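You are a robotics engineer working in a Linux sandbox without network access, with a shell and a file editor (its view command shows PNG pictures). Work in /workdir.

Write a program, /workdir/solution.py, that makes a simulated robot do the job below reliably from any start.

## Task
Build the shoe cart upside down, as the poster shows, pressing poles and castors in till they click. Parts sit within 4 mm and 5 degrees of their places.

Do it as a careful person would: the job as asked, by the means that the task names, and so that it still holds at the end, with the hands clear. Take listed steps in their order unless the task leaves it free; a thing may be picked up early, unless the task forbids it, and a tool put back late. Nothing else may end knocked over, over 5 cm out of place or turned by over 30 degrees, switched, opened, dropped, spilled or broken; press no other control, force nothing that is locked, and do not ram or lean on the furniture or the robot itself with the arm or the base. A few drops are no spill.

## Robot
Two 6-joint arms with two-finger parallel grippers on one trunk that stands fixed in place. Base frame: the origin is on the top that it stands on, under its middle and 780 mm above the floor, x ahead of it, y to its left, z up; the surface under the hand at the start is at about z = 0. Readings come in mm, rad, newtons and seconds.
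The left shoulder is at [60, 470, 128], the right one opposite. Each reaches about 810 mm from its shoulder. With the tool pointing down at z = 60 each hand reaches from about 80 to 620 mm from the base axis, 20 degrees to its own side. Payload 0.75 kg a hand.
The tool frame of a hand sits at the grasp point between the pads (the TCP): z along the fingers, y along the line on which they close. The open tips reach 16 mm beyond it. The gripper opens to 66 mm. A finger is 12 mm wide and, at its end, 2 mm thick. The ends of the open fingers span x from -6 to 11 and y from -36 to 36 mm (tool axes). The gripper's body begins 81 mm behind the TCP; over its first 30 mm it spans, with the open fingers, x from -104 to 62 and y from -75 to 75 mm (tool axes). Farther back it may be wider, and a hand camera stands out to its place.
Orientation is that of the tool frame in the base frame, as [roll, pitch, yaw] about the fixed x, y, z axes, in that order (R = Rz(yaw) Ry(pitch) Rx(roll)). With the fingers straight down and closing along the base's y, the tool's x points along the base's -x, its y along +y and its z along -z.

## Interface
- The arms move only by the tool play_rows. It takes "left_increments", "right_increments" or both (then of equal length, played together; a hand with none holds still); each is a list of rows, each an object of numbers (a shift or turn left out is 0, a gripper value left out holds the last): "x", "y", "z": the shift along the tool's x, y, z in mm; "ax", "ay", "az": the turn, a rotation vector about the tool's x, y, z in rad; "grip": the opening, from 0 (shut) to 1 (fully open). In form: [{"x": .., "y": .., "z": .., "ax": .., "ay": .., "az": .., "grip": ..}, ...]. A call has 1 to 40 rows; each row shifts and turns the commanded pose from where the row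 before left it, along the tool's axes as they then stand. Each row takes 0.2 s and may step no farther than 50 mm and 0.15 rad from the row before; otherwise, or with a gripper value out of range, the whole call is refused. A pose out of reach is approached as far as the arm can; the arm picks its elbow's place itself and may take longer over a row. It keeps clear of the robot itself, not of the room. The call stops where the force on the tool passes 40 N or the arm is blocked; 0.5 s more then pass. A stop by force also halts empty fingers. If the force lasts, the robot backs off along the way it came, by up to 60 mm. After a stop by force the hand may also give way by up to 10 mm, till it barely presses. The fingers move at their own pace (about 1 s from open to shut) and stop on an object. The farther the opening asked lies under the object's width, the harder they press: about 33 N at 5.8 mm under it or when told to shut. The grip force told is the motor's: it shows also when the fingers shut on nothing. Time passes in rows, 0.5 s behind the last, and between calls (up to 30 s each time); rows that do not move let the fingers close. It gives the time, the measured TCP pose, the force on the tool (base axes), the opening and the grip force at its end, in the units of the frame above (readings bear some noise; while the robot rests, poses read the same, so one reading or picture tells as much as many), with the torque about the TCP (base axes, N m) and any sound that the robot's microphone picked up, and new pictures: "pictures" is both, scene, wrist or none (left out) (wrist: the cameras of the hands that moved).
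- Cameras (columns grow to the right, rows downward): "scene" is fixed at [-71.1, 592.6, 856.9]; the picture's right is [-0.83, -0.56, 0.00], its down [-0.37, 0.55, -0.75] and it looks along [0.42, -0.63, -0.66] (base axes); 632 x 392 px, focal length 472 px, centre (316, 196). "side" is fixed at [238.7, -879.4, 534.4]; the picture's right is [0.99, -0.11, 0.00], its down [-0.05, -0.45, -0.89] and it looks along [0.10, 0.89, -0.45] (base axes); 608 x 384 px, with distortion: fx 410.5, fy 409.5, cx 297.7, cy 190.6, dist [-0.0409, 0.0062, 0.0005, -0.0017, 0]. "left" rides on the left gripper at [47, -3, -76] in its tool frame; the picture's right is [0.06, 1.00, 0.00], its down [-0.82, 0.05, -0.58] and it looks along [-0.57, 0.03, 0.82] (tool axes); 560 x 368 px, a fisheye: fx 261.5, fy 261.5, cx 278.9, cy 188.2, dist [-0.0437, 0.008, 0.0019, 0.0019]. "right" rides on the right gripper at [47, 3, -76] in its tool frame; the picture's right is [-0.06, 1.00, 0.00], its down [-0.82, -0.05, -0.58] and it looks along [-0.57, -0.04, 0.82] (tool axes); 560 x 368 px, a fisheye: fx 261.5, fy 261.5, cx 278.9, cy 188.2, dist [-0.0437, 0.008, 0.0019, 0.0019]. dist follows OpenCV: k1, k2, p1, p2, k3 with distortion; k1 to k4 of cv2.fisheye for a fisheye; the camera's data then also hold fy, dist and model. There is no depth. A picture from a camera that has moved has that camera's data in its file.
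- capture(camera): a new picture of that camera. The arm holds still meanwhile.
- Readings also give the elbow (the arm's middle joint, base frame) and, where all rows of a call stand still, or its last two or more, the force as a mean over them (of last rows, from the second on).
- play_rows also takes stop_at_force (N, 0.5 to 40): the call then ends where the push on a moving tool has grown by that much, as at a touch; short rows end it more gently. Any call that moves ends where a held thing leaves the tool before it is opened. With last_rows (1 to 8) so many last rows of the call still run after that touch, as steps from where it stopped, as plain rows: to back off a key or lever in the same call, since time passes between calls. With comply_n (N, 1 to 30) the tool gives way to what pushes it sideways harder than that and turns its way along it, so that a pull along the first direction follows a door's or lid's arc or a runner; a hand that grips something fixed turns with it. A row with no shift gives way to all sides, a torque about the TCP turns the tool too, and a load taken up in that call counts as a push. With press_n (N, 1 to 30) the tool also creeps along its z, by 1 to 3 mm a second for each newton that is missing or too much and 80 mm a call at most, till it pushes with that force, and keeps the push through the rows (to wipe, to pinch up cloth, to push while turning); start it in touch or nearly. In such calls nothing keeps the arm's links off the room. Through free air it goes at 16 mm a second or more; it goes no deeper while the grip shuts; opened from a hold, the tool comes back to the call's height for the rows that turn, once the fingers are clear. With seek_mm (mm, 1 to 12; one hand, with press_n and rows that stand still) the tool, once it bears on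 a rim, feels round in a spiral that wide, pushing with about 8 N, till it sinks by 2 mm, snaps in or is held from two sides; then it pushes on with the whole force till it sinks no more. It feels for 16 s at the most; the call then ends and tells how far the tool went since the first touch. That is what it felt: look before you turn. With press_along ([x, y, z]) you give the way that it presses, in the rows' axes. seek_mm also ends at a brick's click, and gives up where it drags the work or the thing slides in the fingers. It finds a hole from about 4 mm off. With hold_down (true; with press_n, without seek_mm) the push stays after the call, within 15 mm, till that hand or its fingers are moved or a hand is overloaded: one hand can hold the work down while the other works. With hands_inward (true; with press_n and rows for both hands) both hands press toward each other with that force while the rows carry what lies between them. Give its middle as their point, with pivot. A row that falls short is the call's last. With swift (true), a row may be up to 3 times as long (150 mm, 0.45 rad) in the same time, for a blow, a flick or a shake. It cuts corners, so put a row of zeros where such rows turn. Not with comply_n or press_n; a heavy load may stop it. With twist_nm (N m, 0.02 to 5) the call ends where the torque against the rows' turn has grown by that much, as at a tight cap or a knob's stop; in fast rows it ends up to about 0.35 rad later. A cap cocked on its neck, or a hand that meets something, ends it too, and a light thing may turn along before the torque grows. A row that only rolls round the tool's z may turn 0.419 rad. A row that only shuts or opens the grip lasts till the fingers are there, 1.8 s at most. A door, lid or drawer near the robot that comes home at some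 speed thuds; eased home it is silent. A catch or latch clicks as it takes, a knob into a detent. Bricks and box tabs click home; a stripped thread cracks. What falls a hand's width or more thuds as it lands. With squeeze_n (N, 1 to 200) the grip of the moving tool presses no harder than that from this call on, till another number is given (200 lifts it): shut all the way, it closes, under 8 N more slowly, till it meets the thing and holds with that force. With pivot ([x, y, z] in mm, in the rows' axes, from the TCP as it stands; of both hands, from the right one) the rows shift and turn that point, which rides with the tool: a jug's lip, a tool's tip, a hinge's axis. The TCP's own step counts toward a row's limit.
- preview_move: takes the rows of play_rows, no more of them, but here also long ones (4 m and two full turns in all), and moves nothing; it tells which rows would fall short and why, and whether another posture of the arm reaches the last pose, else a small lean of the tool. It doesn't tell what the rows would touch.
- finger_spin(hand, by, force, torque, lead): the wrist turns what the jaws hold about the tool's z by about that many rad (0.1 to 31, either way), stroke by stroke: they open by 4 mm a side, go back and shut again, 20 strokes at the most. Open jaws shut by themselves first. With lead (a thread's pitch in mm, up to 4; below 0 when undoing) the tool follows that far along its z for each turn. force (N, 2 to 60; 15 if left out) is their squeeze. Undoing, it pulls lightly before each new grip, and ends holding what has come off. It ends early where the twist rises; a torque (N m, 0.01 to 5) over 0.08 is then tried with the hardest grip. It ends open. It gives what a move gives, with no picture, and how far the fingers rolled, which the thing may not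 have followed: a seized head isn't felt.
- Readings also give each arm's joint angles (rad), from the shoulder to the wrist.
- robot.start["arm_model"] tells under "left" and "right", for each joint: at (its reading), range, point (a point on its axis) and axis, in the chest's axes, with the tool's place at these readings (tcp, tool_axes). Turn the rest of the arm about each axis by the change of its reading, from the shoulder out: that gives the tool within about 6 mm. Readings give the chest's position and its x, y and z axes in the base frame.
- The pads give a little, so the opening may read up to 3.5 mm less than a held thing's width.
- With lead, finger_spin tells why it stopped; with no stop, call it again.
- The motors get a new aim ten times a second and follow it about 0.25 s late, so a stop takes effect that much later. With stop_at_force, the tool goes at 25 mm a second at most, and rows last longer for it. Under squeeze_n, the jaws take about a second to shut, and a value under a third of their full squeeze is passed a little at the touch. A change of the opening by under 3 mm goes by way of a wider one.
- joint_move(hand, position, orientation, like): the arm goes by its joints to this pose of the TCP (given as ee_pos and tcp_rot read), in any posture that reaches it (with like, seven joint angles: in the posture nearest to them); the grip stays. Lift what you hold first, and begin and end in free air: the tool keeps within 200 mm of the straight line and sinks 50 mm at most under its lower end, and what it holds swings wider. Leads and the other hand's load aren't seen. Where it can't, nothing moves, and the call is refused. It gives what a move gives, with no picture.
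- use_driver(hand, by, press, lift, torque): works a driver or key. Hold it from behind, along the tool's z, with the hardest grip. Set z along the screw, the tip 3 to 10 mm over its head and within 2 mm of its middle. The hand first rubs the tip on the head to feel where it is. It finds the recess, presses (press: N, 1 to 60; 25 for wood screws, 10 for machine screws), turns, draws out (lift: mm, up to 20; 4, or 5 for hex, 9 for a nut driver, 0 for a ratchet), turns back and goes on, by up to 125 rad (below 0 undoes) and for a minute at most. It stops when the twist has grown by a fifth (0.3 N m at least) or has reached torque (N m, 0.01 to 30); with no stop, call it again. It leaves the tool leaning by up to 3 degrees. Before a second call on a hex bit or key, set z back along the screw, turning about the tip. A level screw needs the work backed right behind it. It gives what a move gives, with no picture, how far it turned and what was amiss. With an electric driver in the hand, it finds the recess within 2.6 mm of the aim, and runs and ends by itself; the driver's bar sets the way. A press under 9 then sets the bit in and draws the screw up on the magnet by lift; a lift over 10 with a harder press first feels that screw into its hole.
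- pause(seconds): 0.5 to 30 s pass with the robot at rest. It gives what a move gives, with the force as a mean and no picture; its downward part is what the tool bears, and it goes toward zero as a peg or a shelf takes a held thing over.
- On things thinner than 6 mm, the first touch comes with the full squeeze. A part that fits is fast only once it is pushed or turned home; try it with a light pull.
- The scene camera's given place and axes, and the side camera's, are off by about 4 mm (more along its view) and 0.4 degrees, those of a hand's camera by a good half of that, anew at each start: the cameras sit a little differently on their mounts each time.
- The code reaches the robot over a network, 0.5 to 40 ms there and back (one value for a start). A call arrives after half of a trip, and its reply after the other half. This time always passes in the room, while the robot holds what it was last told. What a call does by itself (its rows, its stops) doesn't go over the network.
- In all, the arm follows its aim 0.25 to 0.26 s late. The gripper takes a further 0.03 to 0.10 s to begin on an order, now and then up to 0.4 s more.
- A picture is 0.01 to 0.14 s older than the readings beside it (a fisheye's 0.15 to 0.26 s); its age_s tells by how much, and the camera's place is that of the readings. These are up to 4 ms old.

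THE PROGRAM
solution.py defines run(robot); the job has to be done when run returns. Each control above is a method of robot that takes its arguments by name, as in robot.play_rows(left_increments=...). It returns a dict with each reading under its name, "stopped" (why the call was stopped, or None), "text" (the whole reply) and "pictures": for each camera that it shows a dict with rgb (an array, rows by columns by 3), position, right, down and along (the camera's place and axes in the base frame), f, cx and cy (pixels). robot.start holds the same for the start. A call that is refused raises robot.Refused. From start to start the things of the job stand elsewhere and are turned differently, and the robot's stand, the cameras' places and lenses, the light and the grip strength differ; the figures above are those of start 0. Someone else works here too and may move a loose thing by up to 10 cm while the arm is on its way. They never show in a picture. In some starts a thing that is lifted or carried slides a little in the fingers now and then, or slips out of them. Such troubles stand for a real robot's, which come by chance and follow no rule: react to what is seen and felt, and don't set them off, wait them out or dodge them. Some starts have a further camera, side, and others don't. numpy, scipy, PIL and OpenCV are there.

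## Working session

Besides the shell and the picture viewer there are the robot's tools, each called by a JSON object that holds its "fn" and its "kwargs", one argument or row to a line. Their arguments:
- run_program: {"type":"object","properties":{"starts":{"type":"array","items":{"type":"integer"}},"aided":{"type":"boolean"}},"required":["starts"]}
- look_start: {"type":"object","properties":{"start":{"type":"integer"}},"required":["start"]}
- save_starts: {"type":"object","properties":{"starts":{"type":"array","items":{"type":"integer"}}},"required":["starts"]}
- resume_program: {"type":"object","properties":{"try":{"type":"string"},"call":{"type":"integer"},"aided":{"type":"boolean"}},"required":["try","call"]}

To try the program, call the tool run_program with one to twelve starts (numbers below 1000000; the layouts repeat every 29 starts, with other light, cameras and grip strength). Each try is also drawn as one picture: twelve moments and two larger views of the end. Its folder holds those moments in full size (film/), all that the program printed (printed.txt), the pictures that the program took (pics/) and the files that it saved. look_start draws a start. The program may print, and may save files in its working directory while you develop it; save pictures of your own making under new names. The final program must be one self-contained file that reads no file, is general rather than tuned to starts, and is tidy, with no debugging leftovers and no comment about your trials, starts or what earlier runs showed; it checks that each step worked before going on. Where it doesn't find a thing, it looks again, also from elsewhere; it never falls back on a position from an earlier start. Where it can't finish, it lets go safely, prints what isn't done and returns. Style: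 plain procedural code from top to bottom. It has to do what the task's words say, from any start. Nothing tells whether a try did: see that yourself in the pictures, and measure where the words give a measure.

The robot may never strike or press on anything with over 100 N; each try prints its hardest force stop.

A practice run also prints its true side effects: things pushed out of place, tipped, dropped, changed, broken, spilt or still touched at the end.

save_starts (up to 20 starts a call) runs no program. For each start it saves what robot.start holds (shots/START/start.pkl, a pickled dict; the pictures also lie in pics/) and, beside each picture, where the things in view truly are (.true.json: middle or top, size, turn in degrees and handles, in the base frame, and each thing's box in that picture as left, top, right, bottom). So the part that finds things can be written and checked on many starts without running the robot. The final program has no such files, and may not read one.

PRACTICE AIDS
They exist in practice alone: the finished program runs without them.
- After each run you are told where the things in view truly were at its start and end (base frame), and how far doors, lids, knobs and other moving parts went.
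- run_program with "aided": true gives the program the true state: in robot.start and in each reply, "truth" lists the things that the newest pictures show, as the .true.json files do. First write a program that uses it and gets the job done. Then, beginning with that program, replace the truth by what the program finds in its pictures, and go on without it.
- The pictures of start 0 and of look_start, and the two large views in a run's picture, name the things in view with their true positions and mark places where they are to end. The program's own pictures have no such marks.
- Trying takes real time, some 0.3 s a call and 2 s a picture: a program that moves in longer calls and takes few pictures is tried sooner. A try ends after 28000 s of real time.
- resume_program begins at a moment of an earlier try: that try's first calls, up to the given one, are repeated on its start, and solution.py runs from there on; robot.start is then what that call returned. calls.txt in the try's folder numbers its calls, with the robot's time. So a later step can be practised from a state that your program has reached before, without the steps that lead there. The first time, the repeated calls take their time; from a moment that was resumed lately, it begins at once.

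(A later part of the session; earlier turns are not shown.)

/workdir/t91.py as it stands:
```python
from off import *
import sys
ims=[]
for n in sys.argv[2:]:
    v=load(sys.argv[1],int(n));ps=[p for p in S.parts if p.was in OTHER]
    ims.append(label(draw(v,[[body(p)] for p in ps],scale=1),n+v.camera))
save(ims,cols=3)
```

{"fn": "run_program", "kwargs": {
  "starts": [38,40,43,44],
  "aided": true
}}

```text
start 38: the program crashed; ended at 1649 s after 875 calls; force stops 0; side effects: none; picture: runs/035_start38/film.png
truly, at the start (base frame, mm): white cart shelf middle [385.0, 5.0, 17.0], turned 0.0 degrees; blue cart shelf middle [385.0, 270.0, 17.0], turned 0.0 degrees; castor sleeve middle [174.0, -214.0, 11.0], turned 91.0 degrees; castor sleeve middle [350.0, -215.0, 25.0], turned 0.0 degrees; castor sleeve middle [608.0, -123.0, 17.0], turned -9.0 degrees; castor sleeve middle [436.0, -147.0, 25.0], turned -115.0 degrees; cart pole middle [385.0, -273.0, 28.0], turned -90.0 degrees; castor middle [277.0, -207.0, 26.0], turned -3.0 degrees; cart pole middle [385.0, -313.0, 28.0], turned -90.0 degrees; castor middle [354.0, -173.0, 35.0], turned -90.0 degrees; cart pole middle [385.0, -353.0, 28.0], turned -90.0 degrees; castor middle [620.0, -223.0, 8.0], turned -11.0 degrees; cart pole middle [385.0, -393.0, 28.0], turned -90.0 degrees; castor middle [458.0, -223.0, 16.0], turned -115.0 degrees; lid of the brown polish middle [280.0, -480.0, 16.0], turned -80.0 degrees; sponge middle [290.0, 500.0, 16.0]
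truly, at the end (base frame, mm): white cart shelf middle [382.0, 3.0, 17.0], turned -1.0 degrees; blue cart shelf middle [382.0, 3.0, 285.0], turned 179.0 degrees; castor sleeve middle [547.0, -101.0, 319.0], turned 12.0 degrees; castor sleeve middle [217.0, 107.0, 319.0], turned -34.0 degrees; castor sleeve middle [214.0, -97.0, 319.0], turned -60.0 degrees; castor sleeve middle [550.0, 101.0, 319.0], turned -100.0 degrees; cart pole middle [550.0, 102.0, 162.0], turned -54.0 degrees; castor middle [275.0, -212.0, 26.0], turned -5.0 degrees; cart pole middle [547.0, -101.0, 162.0], turned -90.0 degrees; castor middle [218.0, -526.0, 22.0], turned 50.0 degrees; cart pole middle [214.0, -96.0, 162.0], turned -91.0 degrees; castor middle [620.0, -223.0, 8.0], turned -11.0 degrees; cart pole middle [217.0, 107.0, 162.0], turned 14.0 degrees; castor middle [457.0, -225.0, 16.0], turned -115.0 degrees; third cart wheel pair middle [624.0, -205.0, 23.0], turned to 6.6 degrees (shut 0.0, open 360.0); fourth cart wheel pair middle [474.0, -233.0, 31.0], turned to -0.6 degrees (shut 0.0, open 360.0)
truly, parts that move: spray bottle trigger turns from 0 (shut) to 20 (open) degrees: -0 at the start, -0 to -0 on the way, -0 at the end; second cart wheel pair turns from 0 (shut) to 360 (open) degrees: -0 at the start, -87.6 to 7.7 on the way, -81.2 at the end; first cart wheel pair turns from 0 (shut) to 360 (open) degrees: -2.3 at the start, -2.6 to -2.3 on the way, -2.6 at the end; fourth cart wheel pair turns from 0 (shut) to 360 (open) degrees: -0.6 at the start, -0.6 to -0.6 on the way, -0.6 at the end; third cart wheel pair turns from 0 (shut) to 360 (open) degrees: 6.6 at the start, 6.6 to 6.6 on the way, 6.6 at the end; middle drawer of the bench slides from 0 (shut) to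 360 (open) mm: 0 at the start, 0 to 0 on the way, 0 at the end

start 40: the program crashed; ended at 1657 s after 910 calls; force stops 0; side effects: kit castor on the floor; picture: runs/035_start40/film.png
truly, at the start (base frame, mm): white cart shelf middle [385.0, 10.0, 17.0], turned 0.0 degrees; blue cart shelf middle [385.0, 270.0, 17.0], turned 0.0 degrees; castor sleeve middle [181.0, -222.0, 11.0], turned -94.0 degrees; castor sleeve middle [186.0, -157.0, 11.0], turned -90.0 degrees; castor sleeve middle [183.0, -246.0, 11.0], turned 83.0 degrees; castor sleeve middle [577.0, -218.0, 17.0], turned 129.0 degrees; cart pole middle [385.0, -273.0, 28.0], turned -90.0 degrees; castor middle [269.0, -173.0, 35.0], turned -90.0 degrees; cart pole middle [385.0, -313.0, 28.0], turned -90.0 degrees; castor middle [354.0, -173.0, 35.0], turned -90.0 degrees; cart pole middle [385.0, -353.0, 28.0], turned -90.0 degrees; castor middle [425.0, -137.0, 25.0], turned -90.0 degrees; cart pole middle [385.0, -393.0, 28.0], turned -90.0 degrees; castor middle [524.0, -173.0, 35.0], turned -90.0 degrees; first cart wheel pair middle [271.0, -173.0, 59.0], turned to -0.0 degrees (shut 0.0, open 360.0); second cart wheel pair middle [356.0, -173.0, 59.0], turned to -0.0 degrees (shut 0.0, open 360.0)
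truly, at the end (base frame, mm): white cart shelf middle [383.0, 12.0, 17.0], turned 0.0 degrees; blue cart shelf middle [383.0, 12.0, 285.0], turned -180.0 degrees; castor sleeve middle [550.0, -89.0, 319.0], turned -154.0 degrees; castor sleeve middle [216.0, 112.0, 319.0], turned -158.0 degrees; castor sleeve middle [217.0, -91.0, 319.0], turned -17.0 degrees; castor sleeve middle [549.0, 114.0, 319.0], turned -158.0 degrees; cart pole middle [216.0, 112.0, 162.0], turned 21.0 degrees; castor middle [555.0, -79.0, 343.0], turned -28.0 degrees; cart pole middle [549.0, 114.0, 162.0], turned -28.0 degrees; castor middle [-493.0, 76.0, -772.0], turned -176.0 degrees; cart pole middle [550.0, -89.0, 162.0], turned -82.0 degrees; castor middle [552.0, 104.0, 343.0], turned -164.0 degrees; cart pole middle [217.0, -91.0, 162.0], turned -73.0 degrees; castor middle [525.0, -173.0, 35.0], turned -90.0 degrees; fourth cart wheel pair middle [527.0, -174.0, 59.0], turned to -0.0 degrees (shut 0.0, open 360.0); shoe horn middle [650.0, -220.0, 8.0], turned 7.0 degrees
truly, parts that move: first cart wheel pair turns from 0 (shut) to 360 (open) degrees: -0 at the start, -0.7 to 2.4 on the way, 2.4 at the end; second cart wheel pair turns from 0 (shut) to 360 (open) degrees: -0 at the start, -26.9 to -0 on the way, -26.9 at the end; third cart wheel pair turns from 0 (shut) to 360 (open) degrees: 4.6 at the start, 1.6 to 4.6 on the way, 1.8 at the end; fourth cart wheel pair turns from 0 (shut) to 360 (open) degrees: -0 at the start, -0 to -0 on the way, -0 at the end; middle drawer of the bench slides from 0 (shut) to 360 (open) mm: 0 at the start, 0 to 0 on the way, 0 at the end; spray bottle trigger turns from 0 (shut) to 20 (open) degrees: -0 at the start, -0 to -0 on the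 way, -0 at the end

start 43: the program ran to its end; ended at 1431 s after 872 calls; force stops 0; side effects: none; picture: runs/035_start43/film.png
truly, at the start (base frame, mm): white cart shelf middle [385.0, 5.0, 17.0], turned 0.0 degrees; blue cart shelf middle [385.0, 270.0, 17.0], turned 0.0 degrees; castor sleeve middle [295.0, -221.0, 25.0], turned 52.0 degrees; castor sleeve middle [342.0, -226.0, 25.0], turned -90.0 degrees; castor sleeve middle [599.0, -90.0, 17.0], turned -167.0 degrees; castor sleeve middle [597.0, -185.0, 17.0], turned -141.0 degrees; cart pole middle [385.0, -273.0, 28.0], turned -90.0 degrees; castor middle [269.0, -173.0, 35.0], turned -90.0 degrees; cart pole middle [385.0, -313.0, 28.0], turned -90.0 degrees; castor middle [396.0, -197.0, 25.0], turned 164.0 degrees; cart pole middle [385.0, -353.0, 28.0], turned -90.0 degrees; castor middle [570.0, -253.0, 10.0], turned -5.0 degrees; cart pole middle [385.0, -393.0, 28.0], turned -90.0 degrees; castor middle [511.0, -214.0, 16.0], turned -83.0 degrees; sponge middle [290.0, 500.0, 16.0]; first cart wheel pair middle [271.0, -173.0, 59.0], turned to -0.0 degrees (shut 0.0, open 360.0)
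truly, at the end (base frame, mm): white cart shelf middle [382.0, 6.0, 17.0], turned 0.0 degrees; blue cart shelf middle [382.0, 6.0, 285.0], turned 180.0 degrees; castor sleeve middle [548.0, -96.0, 319.0], turned -8.0 degrees; castor sleeve middle [548.0, 107.0, 319.0], turned -45.0 degrees; castor sleeve middle [215.0, 108.0, 319.0], turned 71.0 degrees; castor sleeve middle [215.0, -95.0, 318.0], turned -159.0 degrees; cart pole middle [215.0, 108.0, 162.0], turned 13.0 degrees; castor middle [551.0, 97.0, 343.0], turned -164.0 degrees; cart pole middle [548.0, -96.0, 162.0], turned -90.0 degrees; castor middle [225.0, -90.0, 343.0], turned -59.0 degrees; cart pole middle [215.0, -95.0, 162.0], turned -77.0 degrees; castor middle [223.0, 116.0, 343.0], turned -45.0 degrees; cart pole middle [548.0, 107.0, 162.0], turned -62.0 degrees; castor middle [554.0, -86.0, 343.0], turned -32.0 degrees; lid of the brown polish middle [280.0, -480.0, 16.0], turned -80.0 degrees; sponge middle [290.0, 500.0, 16.0]
truly, parts that move: first cart wheel pair turns from 0 (shut) to 360 (open) degrees: -0 at the start, -0 to 0.5 on the way, 0.5 at the end; spray bottle trigger turns from 0 (shut) to 20 (open) degrees: -0 at the start, -0 to -0 on the way, -0 at the end; second cart wheel pair turns from 0 (shut) to 360 (open) degrees: -0.2 at the start, -0.2 to 0.9 on the way, 0.7 at the end; fourth cart wheel pair turns from 0 (shut) to 360 (open) degrees: -4.4 at the start, -4.4 to -3 on the way, -3.1 at the end; middle drawer of the bench slides from 0 (shut) to 360 (open) mm: 0 at the start, 0 to 0 on the way, 0 at the end; third cart wheel pair turns from 0 (shut) to 360 (open) degrees: 11.3 at the start, 10 to 12.2 on the way, 10 at the end; right drawer of the bench slides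 from 0 (shut) to 360 (open) mm: 0 at the start, 0 to 0 on the way, 0 at the end

start 44: the program ran to its end; ended at 1376 s after 800 calls; force stops 0; side effects: none; picture: runs/035_start44/film.png
truly, at the start (base frame, mm): white cart shelf middle [385.0, 10.0, 17.0], turned 0.0 degrees; blue cart shelf middle [385.0, 270.0, 17.0], turned 0.0 degrees; castor sleeve middle [173.0, -170.0, 11.0], turned 89.0 degrees; castor sleeve middle [302.0, -226.0, 25.0], turned 79.0 degrees; castor sleeve middle [321.0, -135.0, 25.0], turned 54.0 degrees; castor sleeve middle [440.0, -227.0, 25.0], turned -14.0 degrees; cart pole middle [381.0, -267.0, 28.0], turned -91.0 degrees; castor middle [267.0, -166.0, 35.0], turned -91.0 degrees; cart pole middle [381.0, -307.0, 28.0], turned -91.0 degrees; castor middle [589.0, -200.0, 8.0], turned -43.0 degrees; cart pole middle [381.0, -347.0, 28.0], turned -91.0 degrees; castor middle [377.0, -139.0, 26.0], turned 91.0 degrees; cart pole middle [380.0, -387.0, 28.0], turned -91.0 degrees; castor middle [522.0, -168.0, 35.0], turned -91.0 degrees; lid of the brown polish middle [280.0, -480.0, 16.0], turned -80.0 degrees; sponge middle [290.0, 500.0, 16.0]
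truly, at the end (base frame, mm): white cart shelf middle [381.0, 10.0, 17.0], turned 0.0 degrees; blue cart shelf middle [381.0, 10.0, 285.0], turned -180.0 degrees; castor sleeve middle [548.0, -90.0, 318.0], turned -160.0 degrees; castor sleeve middle [215.0, -92.0, 319.0], turned -75.0 degrees; castor sleeve middle [547.0, 113.0, 319.0], turned -142.0 degrees; castor sleeve middle [215.0, 111.0, 319.0], turned -59.0 degrees; cart pole middle [215.0, -92.0, 162.0], turned -77.0 degrees; castor middle [551.0, 103.0, 343.0], turned -162.0 degrees; cart pole middle [547.0, 113.0, 162.0], turned 5.0 degrees; castor middle [220.0, 120.0, 343.0], turned -31.0 degrees; cart pole middle [548.0, -90.0, 162.0], turned -73.0 degrees; castor middle [551.0, -79.0, 343.0], turned -15.0 degrees; cart pole middle [214.0, 111.0, 162.0], turned 21.0 degrees; castor middle [226.0, -89.0, 343.0], turned -72.0 degrees; lid of the brown polish middle [280.0, -480.0, 16.0], turned -80.0 degrees; sponge middle [290.0, 500.0, 16.0]
truly, parts that move: third cart wheel pair turns from 0 (shut) to 360 (open) degrees: -0.3 at the start, -12.8 to -0.3 on the way, -12.8 at the end; first cart wheel pair turns from 0 (shut) to 360 (open) degrees: -0 at the start, -2 to -0 on the way, -0.3 at the end; fourth cart wheel pair turns from 0 (shut) to 360 (open) degrees: -0 at the start, -0.2 to -0 on the way, -0.2 at the end; second cart wheel pair turns from 0 (shut) to 360 (open) degrees: 27.7 at the start, 27.4 to 29.3 on the way, 29 at the end; spray bottle trigger turns from 0 (shut) to 20 (open) degrees: -0 at the start, -0 to -0 on the way, -0 at the end
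```

```bash
cd /workdir; for s in 38 40 43 44; do echo "=== $s"; tail -1 runs/035_start$s/out.txt | cut -c1-150; grep -E "trying|giving|HEARD.*(pop|thud)|NOCLICK|lunge|eased|STOPPED" runs/035_start$s/out.txt | cut -c1-200; done; head -20 runs/035_start38/watchdog.txt
```

```text
=== 38
[873 3085s]   > inspect castor [ 592.4 -223.    49.1]
[319 1040s]   STOPPED stopped in row 4 (left hand): the held thing left the tool; the commanded pose is now the measured one
trying again: the left arm stopped: stopped in row 4 (left hand): the held thing left the tool; the commanded pose is now the measured one
[594 1986s]   STOPPED stopped in row 8 (right hand): the held thing left the tool; the commanded pose is now the measured one
trying again: the right arm stopped: stopped in row 8 (right hand): the held thing left the tool; the commanded pose is now the measured one
trying again: the castor or its seat is not seen
trying again: the castor or its seat is not seen
trying again: the castor slipped out of the right hand
[804 2750s]   HEARD ['heard: thud']
=== 40
[909 3091s]  > inspect castor [ 538.6 -162.9   38.4]
trying again: the sleeve is not where it was
[631 2145s]   STOPPED stopped in row 8 (right hand): the held thing left the tool; the commanded pose is now the measured one
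trying again: the right arm stopped: stopped in row 8 (right hand): the held thing left the tool; the commanded pose is now the measured one
trying again: the castor is not where it was
[727 2452s]   opened; lunge [ 0.3 -0.1 -2.8] | true [551.0, 105.0, 343.0] y-164 t0 mine [550.2 106.9 340.9]
[806 2732s]   opened; lunge [  2.6   1.5 -12.1] | true [555.0, -79.0, 343.0] y-28 t0 mine [559.4 -76.  332.6]
[841 2847s]   HEARD ['heard: thud, thud']
[841 2847s]   STOPPED stopped in row 11 (left hand): the held thing left the tool; the commanded pose is now the measured one
trying again: the left arm stopped: stopped in row 11 (left hand): the held thing left the tool; the commanded pose is now the measured one
=== 43
[872 2749s] end
trying again: the sleeve is not where it was
[712 2232s]   opened; lunge [-0.1 -0.7 -1.9] | true [551.0, 98.0, 343.0] y-164 t0 mine [562.4  97.1 338.6]
[787 2478s]   opened; lunge [ 0.1 -0.1  0.2] | true [554.0, -86.0, 343.0] y-32 t0 mine [555.1 -89.4 344. ]
[830 2626s]   opened; lunge [ 0. -0. -0.] | true [223.0, 116.0, 343.0] y-45 t0 mine [227.9 112.7 341.7]
[868 2737s]   opened; lunge [ 0.3 -0.2 -0.5] | true [225.0, -90.0, 343.0] y-59 t0 mine [228.  -92.  341.4]
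=== 44
[800 2697s] end
[619 2093s]   opened; lunge [ 1.7 -0.9 -7.4] | true [552.0, 103.0, 343.0] y-163 t0 mine [548.9  99.3 336.8]
trying again: the left hand does not see the castor
[715 2391s]   opened; lunge [0. 0. 0.] | true [552.0, -79.0, 343.0] y-16 t0 mine [551.3 -85.2 338.2]
[751 2528s]    HEARD ['heard: pop']
[751 2528s]   NOCLICK 1
[753 2535s]   eased up | true [220.0, 120.0, 344.0] y-31 t0 mine [216.  116.1 343.8]
[754 2540s]    HEARD ['heard: pop']
[759 2562s]   opened; lunge [-0.1  0.2  0.3] | true [220.0, 120.0, 343.0] y-31 t0 mine [215.3 117.  343.6]
[796 2681s]   opened; lunge [-1.3 -0.2 -2.8] | true [226.0, -89.0, 343.0] y-72 t0 mine [224.  -91.9 337.5]
Timeout (0:51:40)!
Thread 0x00007fce96560780 (most recent call first):
  File "/workdir/job.py", line 555 in call
  File "/workdir/hooks.py", line 15 in g
  File "/workdir/job.py", line 775 in take
  File "/workdir/job.py", line 1000 in look_at
  File "/workdir/job.py", line 1371 in <genexpr>
  File "/workdir/job.py", line 1372 in <genexpr>
  File "/workdir/job.py", line 1372 in close_look
  File "/workdir/job.py", line 1384 in inspect
  File "/workdir/hooks.py", line 55 in g
  File "/workdir/job.py", line 1422 in add_found
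  File "/workdir/job.py", line 1457 in survey
  File "/workdir/hooks.py", line 55 in g
  File "/workdir/job.py", line 2399 in find_parts
  File "/workdir/job.py", line 2452 in fit_next
  File "/workdir/hooks.py", line 55 in g
```

```bash
cd /workdir && grep -E "> (pick|hand_over|insert|put_down|survey|fit_next|fit_blue)|! |HEARD|< grasp|< put_down|< inspect" runs/035_start38/out.txt | cut -c1-190
```

```text
[44 139s] > survey ('pole', 'castor', 'sleeve')
[75 255s]  < inspect v26 None
[81 280s]  < inspect v28 None
[87 296s]  < inspect v30 [ 613.5 -250.     0.7] 0.91 0.25
[93 317s]  < inspect v32 [ 434.3 -148.8   10.1] 0.74 1.0
[99 341s] < inspect v34 [ 434.7 -216.    11.3] 0.83 0.23
[105 364s] < inspect v36 [ 276.7 -229.5    9.2] 0.88 0.14
[111 382s] < inspect v38 [ 340.1 -175.4   13.5] 0.85 0.13
[111 382s] > fit_next pole [0, 1, 2, 3]
[111 383s]  > pick pole@[ 384. -277.   27.] tilt 91 right w15 [ -4.   0. 141.] z[ 0.9  0.  -0.3] cost 0.0 wider 0.0
[125 418s]   < grasp right 14.8 | true [385.0, -274.0, 28.0] y-90 t90 mine [ 389.  -278.8   30.7]
[128 427s]  > insert pole right 0 w15 [ -5.  -0. 141.] z[ 0.9  0.  -0.3]
[152 523s]    HEARD ['heard: snap']
[155 530s] > fit_next pole [1, 2, 3]
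[155 530s]  > pick pole@[ 384. -316.   29.] tilt 90 right w15 [ -4.   0. 141.] z[ 0.9  0.  -0.3] cost 0.0 wider 0.0
[168 562s]   < grasp right 13.9 | true [385.0, -313.0, 28.0] y-90 t90 mine [ 389.1 -318.4   28.6]
[171 570s]  > insert pole right 1 w15 [ -4.  -0. 142.] z[ 0.9  0.  -0.3]
[190 634s]    HEARD ['heard: snap']
[193 640s] > fit_next pole [2, 3]
[193 641s]  > pick pole@[ 384. -396.   28.] tilt 89 right w15 [ -4.   0. 141.] z[ 0.9  0.  -0.3] cost 0.0 wider 0.0
[204 669s]   < grasp right 14.8 | true [385.0, -394.0, 28.0] y-90 t90 mine [ 390.5 -398.1   29.7]
[207 676s]  > insert pole right 2 w15 [ -5.  -0. 143.] z[ 0.9 -0.  -0.3]
[231 762s]    HEARD ['heard: snap']
[234 769s] > fit_next pole [3]
[234 769s]  > pick pole@[ 384. -357.   29.] tilt 89 right w15 [ -4.   0. 141.] z[ 0.9  0.  -0.3] cost 0.0 wider 0.0
[251 817s]   < grasp right 14.4 | true [385.0, -354.0, 28.0] y-90 t90 mine [ 387.9 -359.6   29.6]
[254 826s]  > insert pole right 3 w15 [ -5.  -0. 141.] z[ 0.9  0.  -0.3]
[303 972s]    HEARD ['heard: snap']
[306 977s] > fit_blue_shelf
[317 1015s]    < grasp left 18.8 | true [386.0, 268.0, 17.0] y0 t0 mine [383.9 265.1  15.8]
[320 1042s]  ! move_by_rim the left arm stopped: stopped in row 4 (left hand): the held thing left the tool; the commanded pose is now the measured one
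[320 1042s] ! fit_blue_shelf the left arm stopped: stopped in row 4 (left hand): the held thing left the tool; the commanded pose is now the measured one
[322 1045s] > fit_blue_shelf
[337 1085s]    < grasp left 19.5 | true [387.0, 347.0, 17.0] y-1 t0 mine [391.8 343.9  16.5]
[356 1204s]   < grasp left 24.2 | true [379.0, 159.0, 116.0] y-2 t79 mine [377.  158.9 117.3]
[391 1366s] > fit_next sleeve [0, 1, 2, 3]
[391 1369s]  > pick sleeve@[ 434. -149.   27.] tilt 2 right w22 [-5.  0. 34.] z[ 0.5  0.  -0.9] cost 0.2 wider 0.0
[402 1403s]   < grasp right 21.6 | true [435.0, -148.0, 25.0] y-115 t0 mine [ 434.8 -153.3   27.5]
[405 1412s]  > hand_over sleeve right 4.28
[418 1457s]   < grasp left 21.9 | true [304.0, 120.0, 381.0] y-79 t114 mine [304.2 116.5 380.1]
[423 1467s]  > insert sleeve left 0 w22 [-0. -6.  5.] z[-0.   0.8  0.5]
[458 1577s] > fit_next sleeve [1, 2, 3]
[458 1579s]  > pick sleeve@[ 174. -217.   12.] tilt 90 right w22 [-10.   0.  17.] z[1. 0. 0.] cost 0.0 wider 0.0
[472 1613s]   < grasp right 22.1 | true [174.0, -216.0, 11.0] y92 t90 mine [ 173.  -216.9   13.9]
[475 1620s]  > insert sleeve right 1 w22 [-10.  -0.  19.] z[ 1.   0.  -0.1]
[505 1716s] > fit_next sleeve [2, 3]
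[505 1717s]  > pick sleeve@[ 351. -218.   25.] tilt 0 right w22 [-8.  0. 23.] z[ 0.8  0.  -0.6] cost 0.0 wider 0.0
[515 1744s]   < grasp right 21.2 | true [351.0, -247.0, 25.0] y-2 t0 mine [ 351.7 -251.8   27.2]
[518 1752s]  > insert sleeve right 2 w22 [-8. -0. 23.] z[ 0.8 -0.  -0.6]
[541 1823s] > fit_next sleeve [3]
[541 1823s]  > pick sleeve@[ 605. -124.   15.] tilt 1 right w22 [-5.  0. 26.] z[ 0.5  0.  -0.9] cost 0.0 wider 0.0
[552 1851s]   < grasp right 21.9 | true [605.0, -123.0, 17.0] y-9 t0 mine [ 604.1 -129.8   18.2]
[555 1859s]  > insert sleeve right 3 w22 [-6. -0. 28.] z[ 0.5  0.  -0.8]
[578 1933s] > fit_next castor [0, 1, 2, 3]
[578 1940s]  > pick castor@[ 341. -175.   54.] tilt 1 right w43 [13.  0. 51.] z[-0.3 -0.  -1. ] cost 0.6 wider 0.0
[593 1982s]   < grasp right 42.7 | true [354.0, -175.0, 35.0] y-90 t4 mine [ 354.9 -180.    35.2]
[595 1987s]  ! pick the right arm stopped: stopped in row 8 (right hand): the held thing left the tool; the commanded pose is now the measured one
[595 1987s] ! fit_next the right arm stopped: stopped in row 8 (right hand): the held thing left the tool; the commanded pose is now the measured one
[597 1990s] > fit_next castor [0, 1, 2, 3]
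[597 1993s]  > survey ['castor'] [ 342.9 -180.6  100.3]
[613 2048s]   < inspect v142 None
[619 2067s]   < inspect v144 None
[629 2110s]   < inspect v147 None
[641 2154s]   < inspect v151 None
[647 2171s]   < inspect v153 None
[653 2185s]   < inspect v155 None
[659 2196s]   < inspect v157 None
[670 2241s]  < inspect v160 [ 435.2 -219.5   12.4] 0.86 0.28
[670 2241s]  > survey ['castor'] [ 462.6 -232.8   38.3]
[683 2291s]   < inspect v164 [ 267.8 -214.7   25.3] 0.73 0.13
[683 2291s]  > pick castor@[ 308. -214.   26.] tilt 89 right w43 [14. -4. 48.] z[-0.5  0.8 -0.5] cost 2.5 wider 0.0
[693 2318s]   < grasp right 42.0 | true [275.0, -212.0, 26.0] y-5 t25 mine [ 290.1 -228.8   25.7]
[696 2324s]  > hand_over castor right 4.05
[712 2369s]   < grasp left 34.3 | true [309.0, -98.0, 376.0] y72 t69 mine [266.8 -86.3 379.1]
[717 2378s]  > insert castor left 0 w35 [-3.  0. 42.] z[ 0.8 -0.   0.6]
[726 2430s]   ! sight the castor or its seat is not seen
[728 2435s]  ! insert the castor or its seat is not seen
[728 2435s] ! fit_next the castor or its seat is not seen
[729 2438s] > fit_next castor [0, 1, 2, 3]
[736 2466s]  > insert castor left 0 w35 [-4. -1. 44.] z[0.9 0.  0.4]
[743 2493s]   ! sight the castor or its seat is not seen
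[745 2498s]  ! insert the castor or its seat is not seen
[745 2498s] ! fit_next the castor or its seat is not seen
[746 2502s] > fit_next castor [0, 1, 2, 3]
[751 2527s]  > hand_over castor left 6.98
[767 2591s]   < grasp right 40.8 | true [180.0, 34.0, 382.0] y-40 t82 mine [191.9  64.7 376.8]
[773 2603s]   ! look_in_hand the castor slipped out of the right hand
[773 2603s]  ! hand_over the castor slipped out of the right hand
[773 2603s] ! fit_next the castor slipped out of the right hand
[774 2606s] > fit_next castor [0, 1, 2, 3]
[774 2609s]  > survey ['castor'] [206.4  51.7 386.2]
[786 2671s]   < inspect v190 None
[796 2714s]   < inspect v193 None
[802 2736s]   < inspect v195 None
[804 2750s]   HEARD ['heard: thud']
[813 2788s]   < inspect v198 None
[821 2804s]   < inspect v200 None
[831 2844s]   < inspect v203 None
[837 2863s]   < inspect v205 None
[858 2984s]   < inspect v211 [ 432.8 -218.6    9.7] 0.82 0.12
```

```bash
cd /workdir && awk -F'[][ ]' '$2>=808' runs/035_start40/out.txt | cut -c1-230 | head -50; echo; awk -F'[][ ]' '$2>=612 && $2<=640' runs/035_start40/out.txt | cut -c1-230; echo; grep -E "> (pick|hand_over|insert) castor" runs/035_start4[034]/out.txt | cut -c1-170
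```

```text
trying again: the sleeve is not where it was
trying again: the right arm stopped: stopped in row 8 (right hand): the held thing left the tool; the commanded pose is now the measured one
the castor slipped out of the right hand
trying again: the castor is not where it was
[812 2754s]   locate v191 0.6 0.59 [ 1.3 -1.7 60.2 -2.9 -2.  -0.7]
[815 2760s]   locate v192 0.56 0.56 [-1.2 -2.9 37.8  0.3  0.1  0. ]
[816 2762s]   arrived [ 0.   0.9  0.6  0.1 -0.  -0.4]
[816 2762s]   closed in [ 0.   0.9  0.6  0.1 -0.  -0.4]
[817 2764s]    shut right 6.4
[817 2764s]   < grasp right 6.4 | true [318.0, -240.0, 26.0] y-108 t90 mine [ 320.6 -239.3   22.6]
[820 2772s]   < look_in_hand v193 0.5 [ 0.2  0.8  2.1 -0.4 -0.1 -0.7] gap 6.4
[820 2772s]  < pick gap 6.4
[820 2772s]  > hand_over castor right 3.21
[823 2786s]   RESIDUAL right 9.18
[825 2789s]   < look_in_hand v194 0.5 [-0.1  0.9  1.5 -0.4  1.7 -0.6] gap 6.4
[828 2807s]   locate v195 0.66 0.66 [-1.8  6.6 61.8 -0.   0.3 -1. ]
[831 2815s]   locate v196 0.69 0.69 [-1.8  2.5 38.1  1.   0.9  0.9]
[832 2819s]   arrived [ 1.1  0.2  1.7  0.1  0.3 -0. ]
[832 2819s]   closed in [ 1.1  0.2  1.7  0.1  0.3 -0. ]
[833 2821s]    shut left 34.0
[833 2821s]   < grasp left 34.0 | true [136.0, -120.0, 383.0] y66 t75 mine [ 139.9 -122.8  382. ]
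[838 2833s]   < look_in_hand v197 0.59 [ 1.1 -0.2  3.4 -0.6  2.5 -0.7] gap 34.0
[838 2833s]  > insert castor left 2 w35 [ 2. -0. 45.] z[ 0.6  0.  -0.8]
[839 2839s]   RESIDUAL right 9.53
[841 2847s]   HEARD ['heard: thud, thud']
[841 2847s]   STOPPED stopped in row 11 (left hand): the held thing left the tool; the commanded pose is now the measured one
[841 2847s]   TEXT stopped in row 11 (left hand): the held thing left the tool; the commanded pose is now the measured one
[841 2847s]   TAKE_UP left [-18.  -11.4  -3.4 -19.6  44.6  99.3] [1.07, 0.04, 1.2, 0.65, 1.22, -1.5]
[842 2849s]  ! insert the left arm stopped: stopped in row 11 (left hand): the held thing left the tool; the commanded pose is now the measured one
[842 2849s] ! fit_next the left arm stopped: stopped in row 11 (left hand): the held thing left the tool; the commanded pose is now the measured one
trying again: the left arm stopped: stopped in row 11 (left hand): the held thing left the tool; the commanded pose is now the measured one
the castor slipped out of the left hand
[844 2852s] > fit_next castor [2, 3]
[844 2854s]  > survey ['castor'] [187.9   2.  392.5]
[853 2896s]   > inspect castor [ 548.5 -165.2   12. ]
[857 2908s]    TAKE_UP right [ 0.1  2.5 -0.9 -0.5  0.5  0.7] [0.33, 0.81, 0.83, 0.46, 1.51, -2.28]
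[861 2914s]   < inspect v201 None
[861 2914s]   > inspect castor [460.4 -84.  356.6]
[862 2920s]    RESIDUAL right 9.65
[867 2929s]   < inspect v203 None
[867 2929s]   > inspect castor [483.6 -41.1 325.6]
[873 2940s]   < inspect v205 None
[877 2957s]   > inspect castor [ 541.5 -165.8   23.1]
[883 2980s]   < inspect v208 None
[883 2980s]  < survey v208 ['white shelf@[384.  12.  17.]', 'blue shelf@[384.  12. 285.]', 'pole@[548. 116. 162.]', 'pole@[552. -86. 162.]', 'pole@[216. 110. 162.]', 'pole@[220. -93. 162.]', 'rack@[ 394. -329.   28.]', 'castor@[55
[883 2980s]  > inspect castor [ 537.5 -171.7   35. ]
[889 3002s]  < inspect v210 [ 508.5 -171.     8.7] 0.86 0.08
[889 3002s]  > survey ['castor'] [ 516.1 -170.3   47.9]
[893 3019s]   > inspect castor [ 543.9 -156.6   44.2]
[906 3076s]   < inspect v215 [ 510.4 -172.6   15.5] 0.59 0.05

[614 2088s]   < press height 0.08 [-0.1  1. ] F [-1.4  0.7 -1.4] 10.4/3 5.7/3 2.1/2 0.1/5 -0.1/-1
[616 2092s]   rss 336
[618 2095s]   < is_seen v148 True 0.7 | true [218.0, -92.0, 319.0] y-16 t0 mine [220.2 -92.8 318.7]
[618 2095s]  < insert white [384.4  12.3  -0.1] 1.12 | true [383.0, 12.0, 17.0] y1 t0 mine [384.4  12.3  16.9]
[618 2095s] CHECKPOINT state_618.pkl
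[618 2095s] < fit_next None
[618 2095s] > fit_next castor [0, 1, 2, 3]
[618 2102s]  > pick castor@[ 345. -170.   54.] tilt 3 right w43 [13.  0. 51.] z[-0.3 -0.  -1. ] cost 0.6 wider 0.0
[624 2126s]   locate v149 0.64 0.64 [-2.3  2.1 59.2  2.9  1.  -1.8]
[628 2134s]   locate v150 0.62 0.62 [ 0.5  2.9 41.7  0.   0.2  1. ]
[629 2136s]   arrived [-0.4  0.4 -1.  -0.  -0.2 -0.2]
[629 2136s]   closed in [-0.4  0.4 -1.  -0.  -0.2 -0.2]
[630 2139s]    shut right 42.8
[630 2139s]   < grasp right 42.8 | true [355.0, -173.0, 35.0] y-90 t6 mine [ 357.7 -174.3   32.4]
[631 2145s]   STOPPED stopped in row 8 (right hand): the held thing left the tool; the commanded pose is now the measured one
[631 2145s]   TEXT stopped in row 8 (right hand): the held thing left the tool; the commanded pose is now the measured one
[631 2145s]   TAKE_UP right [-1.3 -4.6 -8.5 -0.8 14.1  2.7] [0.65, 0.47, 1.34, 0.24, 1.68, 2.17]
[632 2146s]  ! pick the right arm stopped: stopped in row 8 (right hand): the held thing left the tool; the commanded pose is now the measured one
[632 2146s] ! fit_next the right arm stopped: stopped in row 8 (right hand): the held thing left the tool; the commanded pose is now the measured one
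[634 2149s] > fit_next castor [0, 1, 2, 3]
[634 2152s]  > survey ['castor'] [ 347.8 -174.4   98.1]
[634 2152s]   RESIDUAL left 7.23
[637 2162s]   > inspect castor [ 290.4 -237.6   25.5]

runs/035_start40/out.txt:[618 2102s]  > pick castor@[ 345. -170.   54.] tilt 3 right w43 [13.  0. 51.] z[-0.3 -0.  -1. ] cost 0.6 wider 0.0
runs/035_start40/out.txt:[643 2175s]  > pick castor@[ 413. -115.   17.] tilt 94 right w7 [4. 7. 1.] z[-0.5 -0.8  0.2] cost 0.87 wider 0.0
runs/035_start40/out.txt:[673 2282s]  > pick castor@[ 311. -117.   21.] tilt 92 right w7 [ 7. 12. -1.] z[-0.5 -0.8  0.3] cost 3.04 wider 0.0
runs/035_start40/out.txt:[686 2317s]  > hand_over castor right 2.95
runs/035_start40/out.txt:[706 2370s]  > insert castor left 0 w35 [ 2.  0. 45.] z[1.  0.  0.2]
runs/035_start40/out.txt:[728 2456s]  > pick castor@[ 262. -172.   54.] tilt 4 right w35 [ 0.  0. 48.] z[ 0.9  0.  -0.5] cost 0.0 wider 0.0
runs/035_start40/out.txt:[742 2501s]  > hand_over castor right 5.87
runs/035_start40/out.txt:[759 2562s]  > hand_over castor left 2.55
runs/035_start40/out.txt:[778 2628s]  > insert castor right 1 w35 [-0. -1. 48.] z[1.  0.  0.2]
runs/035_start40/out.txt:[807 2736s]  > pick castor@[ 302. -227.   25.] tilt 89 right w7 [ 0.  7. -1.] z[-0.  -0.9  0.4] cost 0.81 wider 0.0
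runs/035_start40/out.txt:[820 2772s]  > hand_over castor right 3.21
runs/035_start40/out.txt:[838 2833s]  > insert castor left 2 w35 [ 2. -0. 45.] z[ 0.6  0.  -0.8]
runs/035_start43/out.txt:[659 2062s]  > pick castor@[ 263. -178.   53.] tilt 12 right w43 [12.  0. 51.] z[ 0. -0. -1.] cost 0.6 wider 0.0
runs/035_start43/out.txt:[675 2109s]  > hand_over castor right 4.98
runs/035_start43/out.txt:[693 2163s]  > insert castor left 0 w35 [ 2. -0. 45.] z[ 0.9 -0.   0.5]
runs/035_start43/out.txt:[713 2236s]  > pick castor@[ 520. -216.   35.] tilt 49 right w35 [-8.  0. 57.] z[ 0.9  0.  -0.5] cost 3.5 wider 0.0
runs/035_start43/out.txt:[729 2281s]  > hand_over castor right 5.87
runs/035_start43/out.txt:[746 2336s]  > hand_over castor left 2.55
runs/035_start43/out.txt:[766 2386s]  > insert castor right 1 w35 [-1. -0. 43.] z[1.  0.  0.2]
runs/035_start43/out.txt:[788 2482s]  > pick castor@[ 579. -254.   30.] tilt 48 right w35 [ 0.  0. 47.] z[ 1.   0.  -0.2] cost 0.0 wider 0.0
runs/035_start43/out.txt:[806 2531s]  > insert castor right 2 w35 [-4. -0. 44.] z[ 1.  -0.  -0.1]
runs/035_start43/out.txt:[831 2629s]  > pick castor@[ 394. -215.   39.] tilt 75 right w35 [ 1.  0. 48.] z[ 0.6  0.  -0.8] cost 0.0 wider 0.0
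runs/035_start43/out.txt:[846 2669s]  > insert castor right 3 w35 [-2.  0. 49.] z[ 0.7  0.  -0.7]
runs/035_start44/out.txt:[563 1900s]  > pick castor@[ 254. -168.   54.] tilt 2 right w43 [13.  0. 51.] z[-0.3 -0.  -1. ] cost 0.6 wider 0.0
runs/035_start44/out.txt:[576 1944s]  > hand_over castor right 3.9
runs/035_start44/out.txt:[595 2007s]  > insert castor left 0 w35 [-4. -0. 44.] z[0.9 0.  0.4]
runs/035_start44/out.txt:[620 2098s]  > pick castor@[ 372. -124.   34.] tilt 69 right w43 [12.  2. 46.] z[ 0. -1.  0.] cost 6.0 wider 18.0
runs/035_start44/out.txt:[637 2141s]  > hand_over castor right 6.46
runs/035_start44/out.txt:[647 2185s]  > hand_over castor right 6.49
runs/035_start44/out.txt:[673 2262s]  > hand_over castor left 3.19
runs/035_start44/out.txt:[693 2323s]  > insert castor right 1 w35 [-2.  0. 46.] z[ 1.  -0.  -0.1]
runs/035_start44/out.txt:[716 2394s]  > pick castor@[ 591. -198.   28.] tilt 47 right w35 [ 0.  0. 48.] z[ 0.9  0.  -0.5] cost 0.0 wider 0.0
runs/035_start44/out.txt:[730 2432s]  > insert castor right 2 w35 [-5. -0. 54.] z[ 0.9 -0.  -0.4]
runs/035_start44/out.txt:[760 2565s]  > pick castor@[ 508. -170.   52.] tilt 2 right w35 [ 1.  0. 48.] z[ 0.6  0.  -0.8] cost 0.0 wider 0.0
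runs/035_start44/out.txt:[777 2616s]  > insert castor right 3 w35 [-3. -0. 49.] z[ 0.8  0.1 -0.7]
```

```bash
cd /workdir && awk -F'[][ ]' '$2>=578 && $2<=776' runs/035_start38/out.txt | sed "s/'white shelf.*'rack@[^']*',//" | cut -c1-260; python t91.py 035_start38 163 164 165 166 167 168 169 170 171 172 173 174
```

```text
[578 1933s]   < is_seen v134 True 0.67 | true [214.0, -97.0, 319.0] y-60 t0 mine [214.4 -99.3 318.7]
[578 1933s]  < insert white [382.7  -0.8  -0.1] -1.14 | true [382.0, 3.0, 17.0] y-1 t0 mine [382.7  -0.8  16.9]
[578 1933s] CHECKPOINT state_578.pkl
[578 1933s] < fit_next None
[578 1933s] > fit_next castor [0, 1, 2, 3]
[578 1940s]  > pick castor@[ 341. -175.   54.] tilt 1 right w43 [13.  0. 51.] z[-0.3 -0.  -1. ] cost 0.6 wider 0.0
[583 1963s]   locate v135 0.65 0.65 [-4.1 -0.3 57.1  3.4 -1.3 -0.7]
[587 1970s]   locate v136 0.65 0.65 [-2.1  3.5 41.9  0.2 -0.   0.8]
[591 1978s]   locate v137 0.65 0.65 [ 1.1 -0.3 27.3 -0.5  0.4  0. ]
[592 1980s]   arrived [ 0.1 -0.2 -0.2  0.1 -0.1 -0.2]
[592 1980s]   closed in [ 0.1 -0.2 -0.2  0.1 -0.1 -0.2]
[593 1982s]    shut right 42.7
[593 1982s]   < grasp right 42.7 | true [354.0, -175.0, 35.0] y-90 t4 mine [ 354.9 -180.    35.2]
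[594 1986s]   STOPPED stopped in row 8 (right hand): the held thing left the tool; the commanded pose is now the measured one
[594 1986s]   TEXT stopped in row 8 (right hand): the held thing left the tool; the commanded pose is now the measured one
[594 1986s]   TAKE_UP right [-0.3 -4.2 -7.3 -0.9 12.8  3.8] [0.66, 0.4, 1.44, 0.27, 1.56, 2.28]
[595 1987s]  ! pick the right arm stopped: stopped in row 8 (right hand): the held thing left the tool; the commanded pose is now the measured one
[595 1987s] ! fit_next the right arm stopped: stopped in row 8 (right hand): the held thing left the tool; the commanded pose is now the measured one
[597 1990s] > fit_next castor [0, 1, 2, 3]
[597 1993s]  > survey ['castor'] [ 342.9 -180.6  100.3]
[601 2004s]   > inspect castor [ 320.8 -179.    47.6]
[613 2048s]   < inspect v142 None
[613 2048s]   > inspect castor [ 246.6 -208.    13.9]
[619 2067s]   < inspect v144 None
[623 2082s]   > inspect castor [ 254.8 -203.5   26.9]
[629 2110s]   < inspect v147 None
[629 2110s]   > inspect castor [ 312.3 -174.8   20.8]
[641 2154s]   < inspect v151 None
[641 2154s]   > inspect castor [441.5  32.3 362.5]
[642 2162s]    RESIDUAL left 7.13
[645 2167s]    RESIDUAL left 7.56
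[647 2171s]   < inspect v153 None
[647 2171s]   > inspect castor [406.2 -46.4 333.7]
[648 2176s]    RESIDUAL right 9.45
[653 2185s]   < inspect v155 None
[653 2185s]   > inspect castor [429.6  69.8 343.3]
[659 2196s]   < inspect v157 None
[664 2216s]  < survey v158 [ 'castor@[ 463. -230.   36.]', 'castor@[ 278. -214.   46.]', 'castor@[ 619. -220.   27.]', 'sleeve@[ 547. -106.  319.]', 'sleeve@[218. 103. 319.]', 'sleeve@[214. -99. 319.]', 'sleeve@[551.  97. 319.]', 'castor@[ 499. -245.   10.]']
[664 2216s]  > inspect castor [ 492.3 -243.4   20.8]
[670 2241s]  < inspect v160 [ 435.2 -219.5   12.4] 0.86 0.28
[670 2241s]  > survey ['castor'] [ 462.6 -232.8   38.3]
[671 2247s]   RESIDUAL left 8.96
[674 2256s]   > inspect castor [ 313.6 -227.2   24.7]
[683 2291s]   < inspect v164 [ 267.8 -214.7   25.3] 0.73 0.13
[683 2291s]  < survey v164 [ 'castor@[ 463. -230.   36.]', 'castor@[ 278. -214.   46.]', 'castor@[ 619. -220.   27.]', 'sleeve@[ 547. -106.  319.]', 'sleeve@[218. 103. 319.]', 'sleeve@[214. -99. 319.]', 'sleeve@[551.  97. 319.]', 'castor@[ 308. -214.   26.]']
[683 2291s]  > pick castor@[ 308. -214.   26.] tilt 89 right w43 [14. -4. 48.] z[-0.5  0.8 -0.5] cost 2.5 wider 0.0
[684 2296s]   RESIDUAL left 8.41
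[688 2307s]   locate v165 0.52 0.51 [-2.5  1.9 62.8 -3.3  0.4 -5.1]
[691 2313s]   locate v166 0.53 0.53 [ 2.8  1.7 36.6  2.9 -0.   4.3]
[692 2315s]   arrived [ 0.6 -0.8 -1.4  0.2  0.4 -0.3]
[692 2315s]   closed in [ 0.6 -0.8 -1.4  0.2  0.4 -0.3]
[693 2318s]    shut right 42.0
[693 2318s]   < grasp right 42.0 | true [275.0, -212.0, 26.0] y-5 t25 mine [ 290.1 -228.8   25.7]
[696 2324s]   < look_in_hand v167 0.55 [ 1.9  0.8  0.1 -1.   1.9  0.8] gap 42.1
[696 2324s]  < pick gap 42.1
[696 2324s]  > hand_over castor right 4.05
[700 2336s]   < look_in_hand v168 0.49 [ 2.1  1.  -0.4  2.   1.6  5. ] gap 42.1
[701 2345s]   RESIDUAL left 10.36
[703 2348s]   locate v169 0.48 0.49 [ 4.  -1.4 58.5  0.3  3.6 -1.6]
[707 2358s]   locate v170 0.43 0.43 [-4.2  2.5 37.8 -0.1  4.2 -0. ]
[710 2365s]   locate v171 0.46 0.46 [ 0.4 -1.  32.6  1.3 -3.  -0.1]
[711 2368s]   arrived [-2.   0.9  0.3  0.1  0.1  0.3]
[711 2368s]   closed in [-2.   0.9  0.3  0.1  0.1  0.3]
[712 2369s]    shut left 34.3
[712 2369s]   < grasp left 34.3 | true [309.0, -98.0, 376.0] y72 t69 mine [266.8 -86.3 379.1]
[717 2378s]   < look_in_hand v172 0.32 [-0.4  0.1 -3.4 -1.3  6.7 -1.2] gap 34.3
[717 2378s]  > insert castor left 0 w35 [-3.  0. 42.] z[ 0.8 -0.   0.6]
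[721 2411s]   RESIDUAL left 9.43
[722 2421s]   RESIDUAL right 7.64
[726 2430s]   ! sight the castor or its seat is not seen
[728 2435s]   < is_seen v175 True 0.87 | true [550.0, 101.0, 319.0] y-100 t180 mine [550.8  96.7 319.1]
[728 2435s]  ! insert the castor or its seat is not seen
[728 2435s] ! fit_next the castor or its seat is not seen
[729 2438s] > fit_next castor [0, 1, 2, 3]
[729 2438s]  > find_again white shelf
[730 2445s]   TAKE_UP right [-0.3  1.6  2.3 -0.7 -1.6  0.4] [1.19, 0.02, 1.03, 0.06, 1.67, 1.14]
[732 2448s]   RESIDUAL right 8.58
[734 2453s]  < find_again [377.2   2.8   0.2]
[736 2466s]  < look_in_hand v177 0.36 [ 1.9  1.5 -4.5  2.2 -4.  -3.6] gap 34.3
[736 2466s]  > insert castor left 0 w35 [-4. -1. 44.] z[0.9 0.  0.4]
[738 2475s]   RESIDUAL left 8.16
[743 2493s]   ! sight the castor or its seat is not seen
[745 2498s]   < is_seen v180 True 0.81 | true [550.0, 101.0, 319.0] y-100 t180 mine [544.2 103.9 318.8]
[745 2498s]  ! insert the castor or its seat is not seen
[745 2498s] ! fit_next the castor or its seat is not seen
[746 2502s] > fit_next castor [0, 1, 2, 3]
[746 2502s]  > find_again white shelf
[747 2508s]   RESIDUAL right 7.57
[749 2513s]  < find_again [381.9   1.1   0.7]
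[751 2527s]  < look_in_hand v182 0.27 [  0.2   2.2   4.   -0.6   9.  -10. ] gap 34.3
[751 2527s]  > hand_over castor left 6.98
[756 2548s]   < look_in_hand v183 0.36 [ 2.2 -0.1 -2.7 -7.1 -5.8 -3.5] gap 34.3
[759 2566s]   locate v184 0.5 0.49 [ -0.2  -0.3  55.9 -16.2  -2.    8.7]
[762 2575s]   locate v185 0.49 0.49 [-2.9  5.8 39.6  1.8 -0.2 -0.1]
[765 2583s]   locate v186 0.48 0.48 [-0.   0.4 32.2  0.9 -0.4 -0.4]
[766 2587s]   arrived [-0.5  0.1 -0.4 -0.1  0.1  0.1]
[766 2587s]   closed in [-0.5  0.1 -0.4 -0.1  0.1  0.1]
[767 2591s]    shut right 40.8
[767 2591s]   < grasp right 40.8 | true [180.0, 34.0, 382.0] y-40 t82 mine [191.9  64.7 376.8]
[773 2603s]   ! look_in_hand the castor slipped out of the right hand
[773 2603s]  ! hand_over the castor slipped out of the right hand
[773 2603s] ! fit_next the castor slipped out of the right hand
[774 2606s] > fit_next castor [0, 1, 2, 3]
[774 2609s]  > survey ['castor'] [206.4  51.7 386.2]
[775 2624s]   RESIDUAL left 9.35
```

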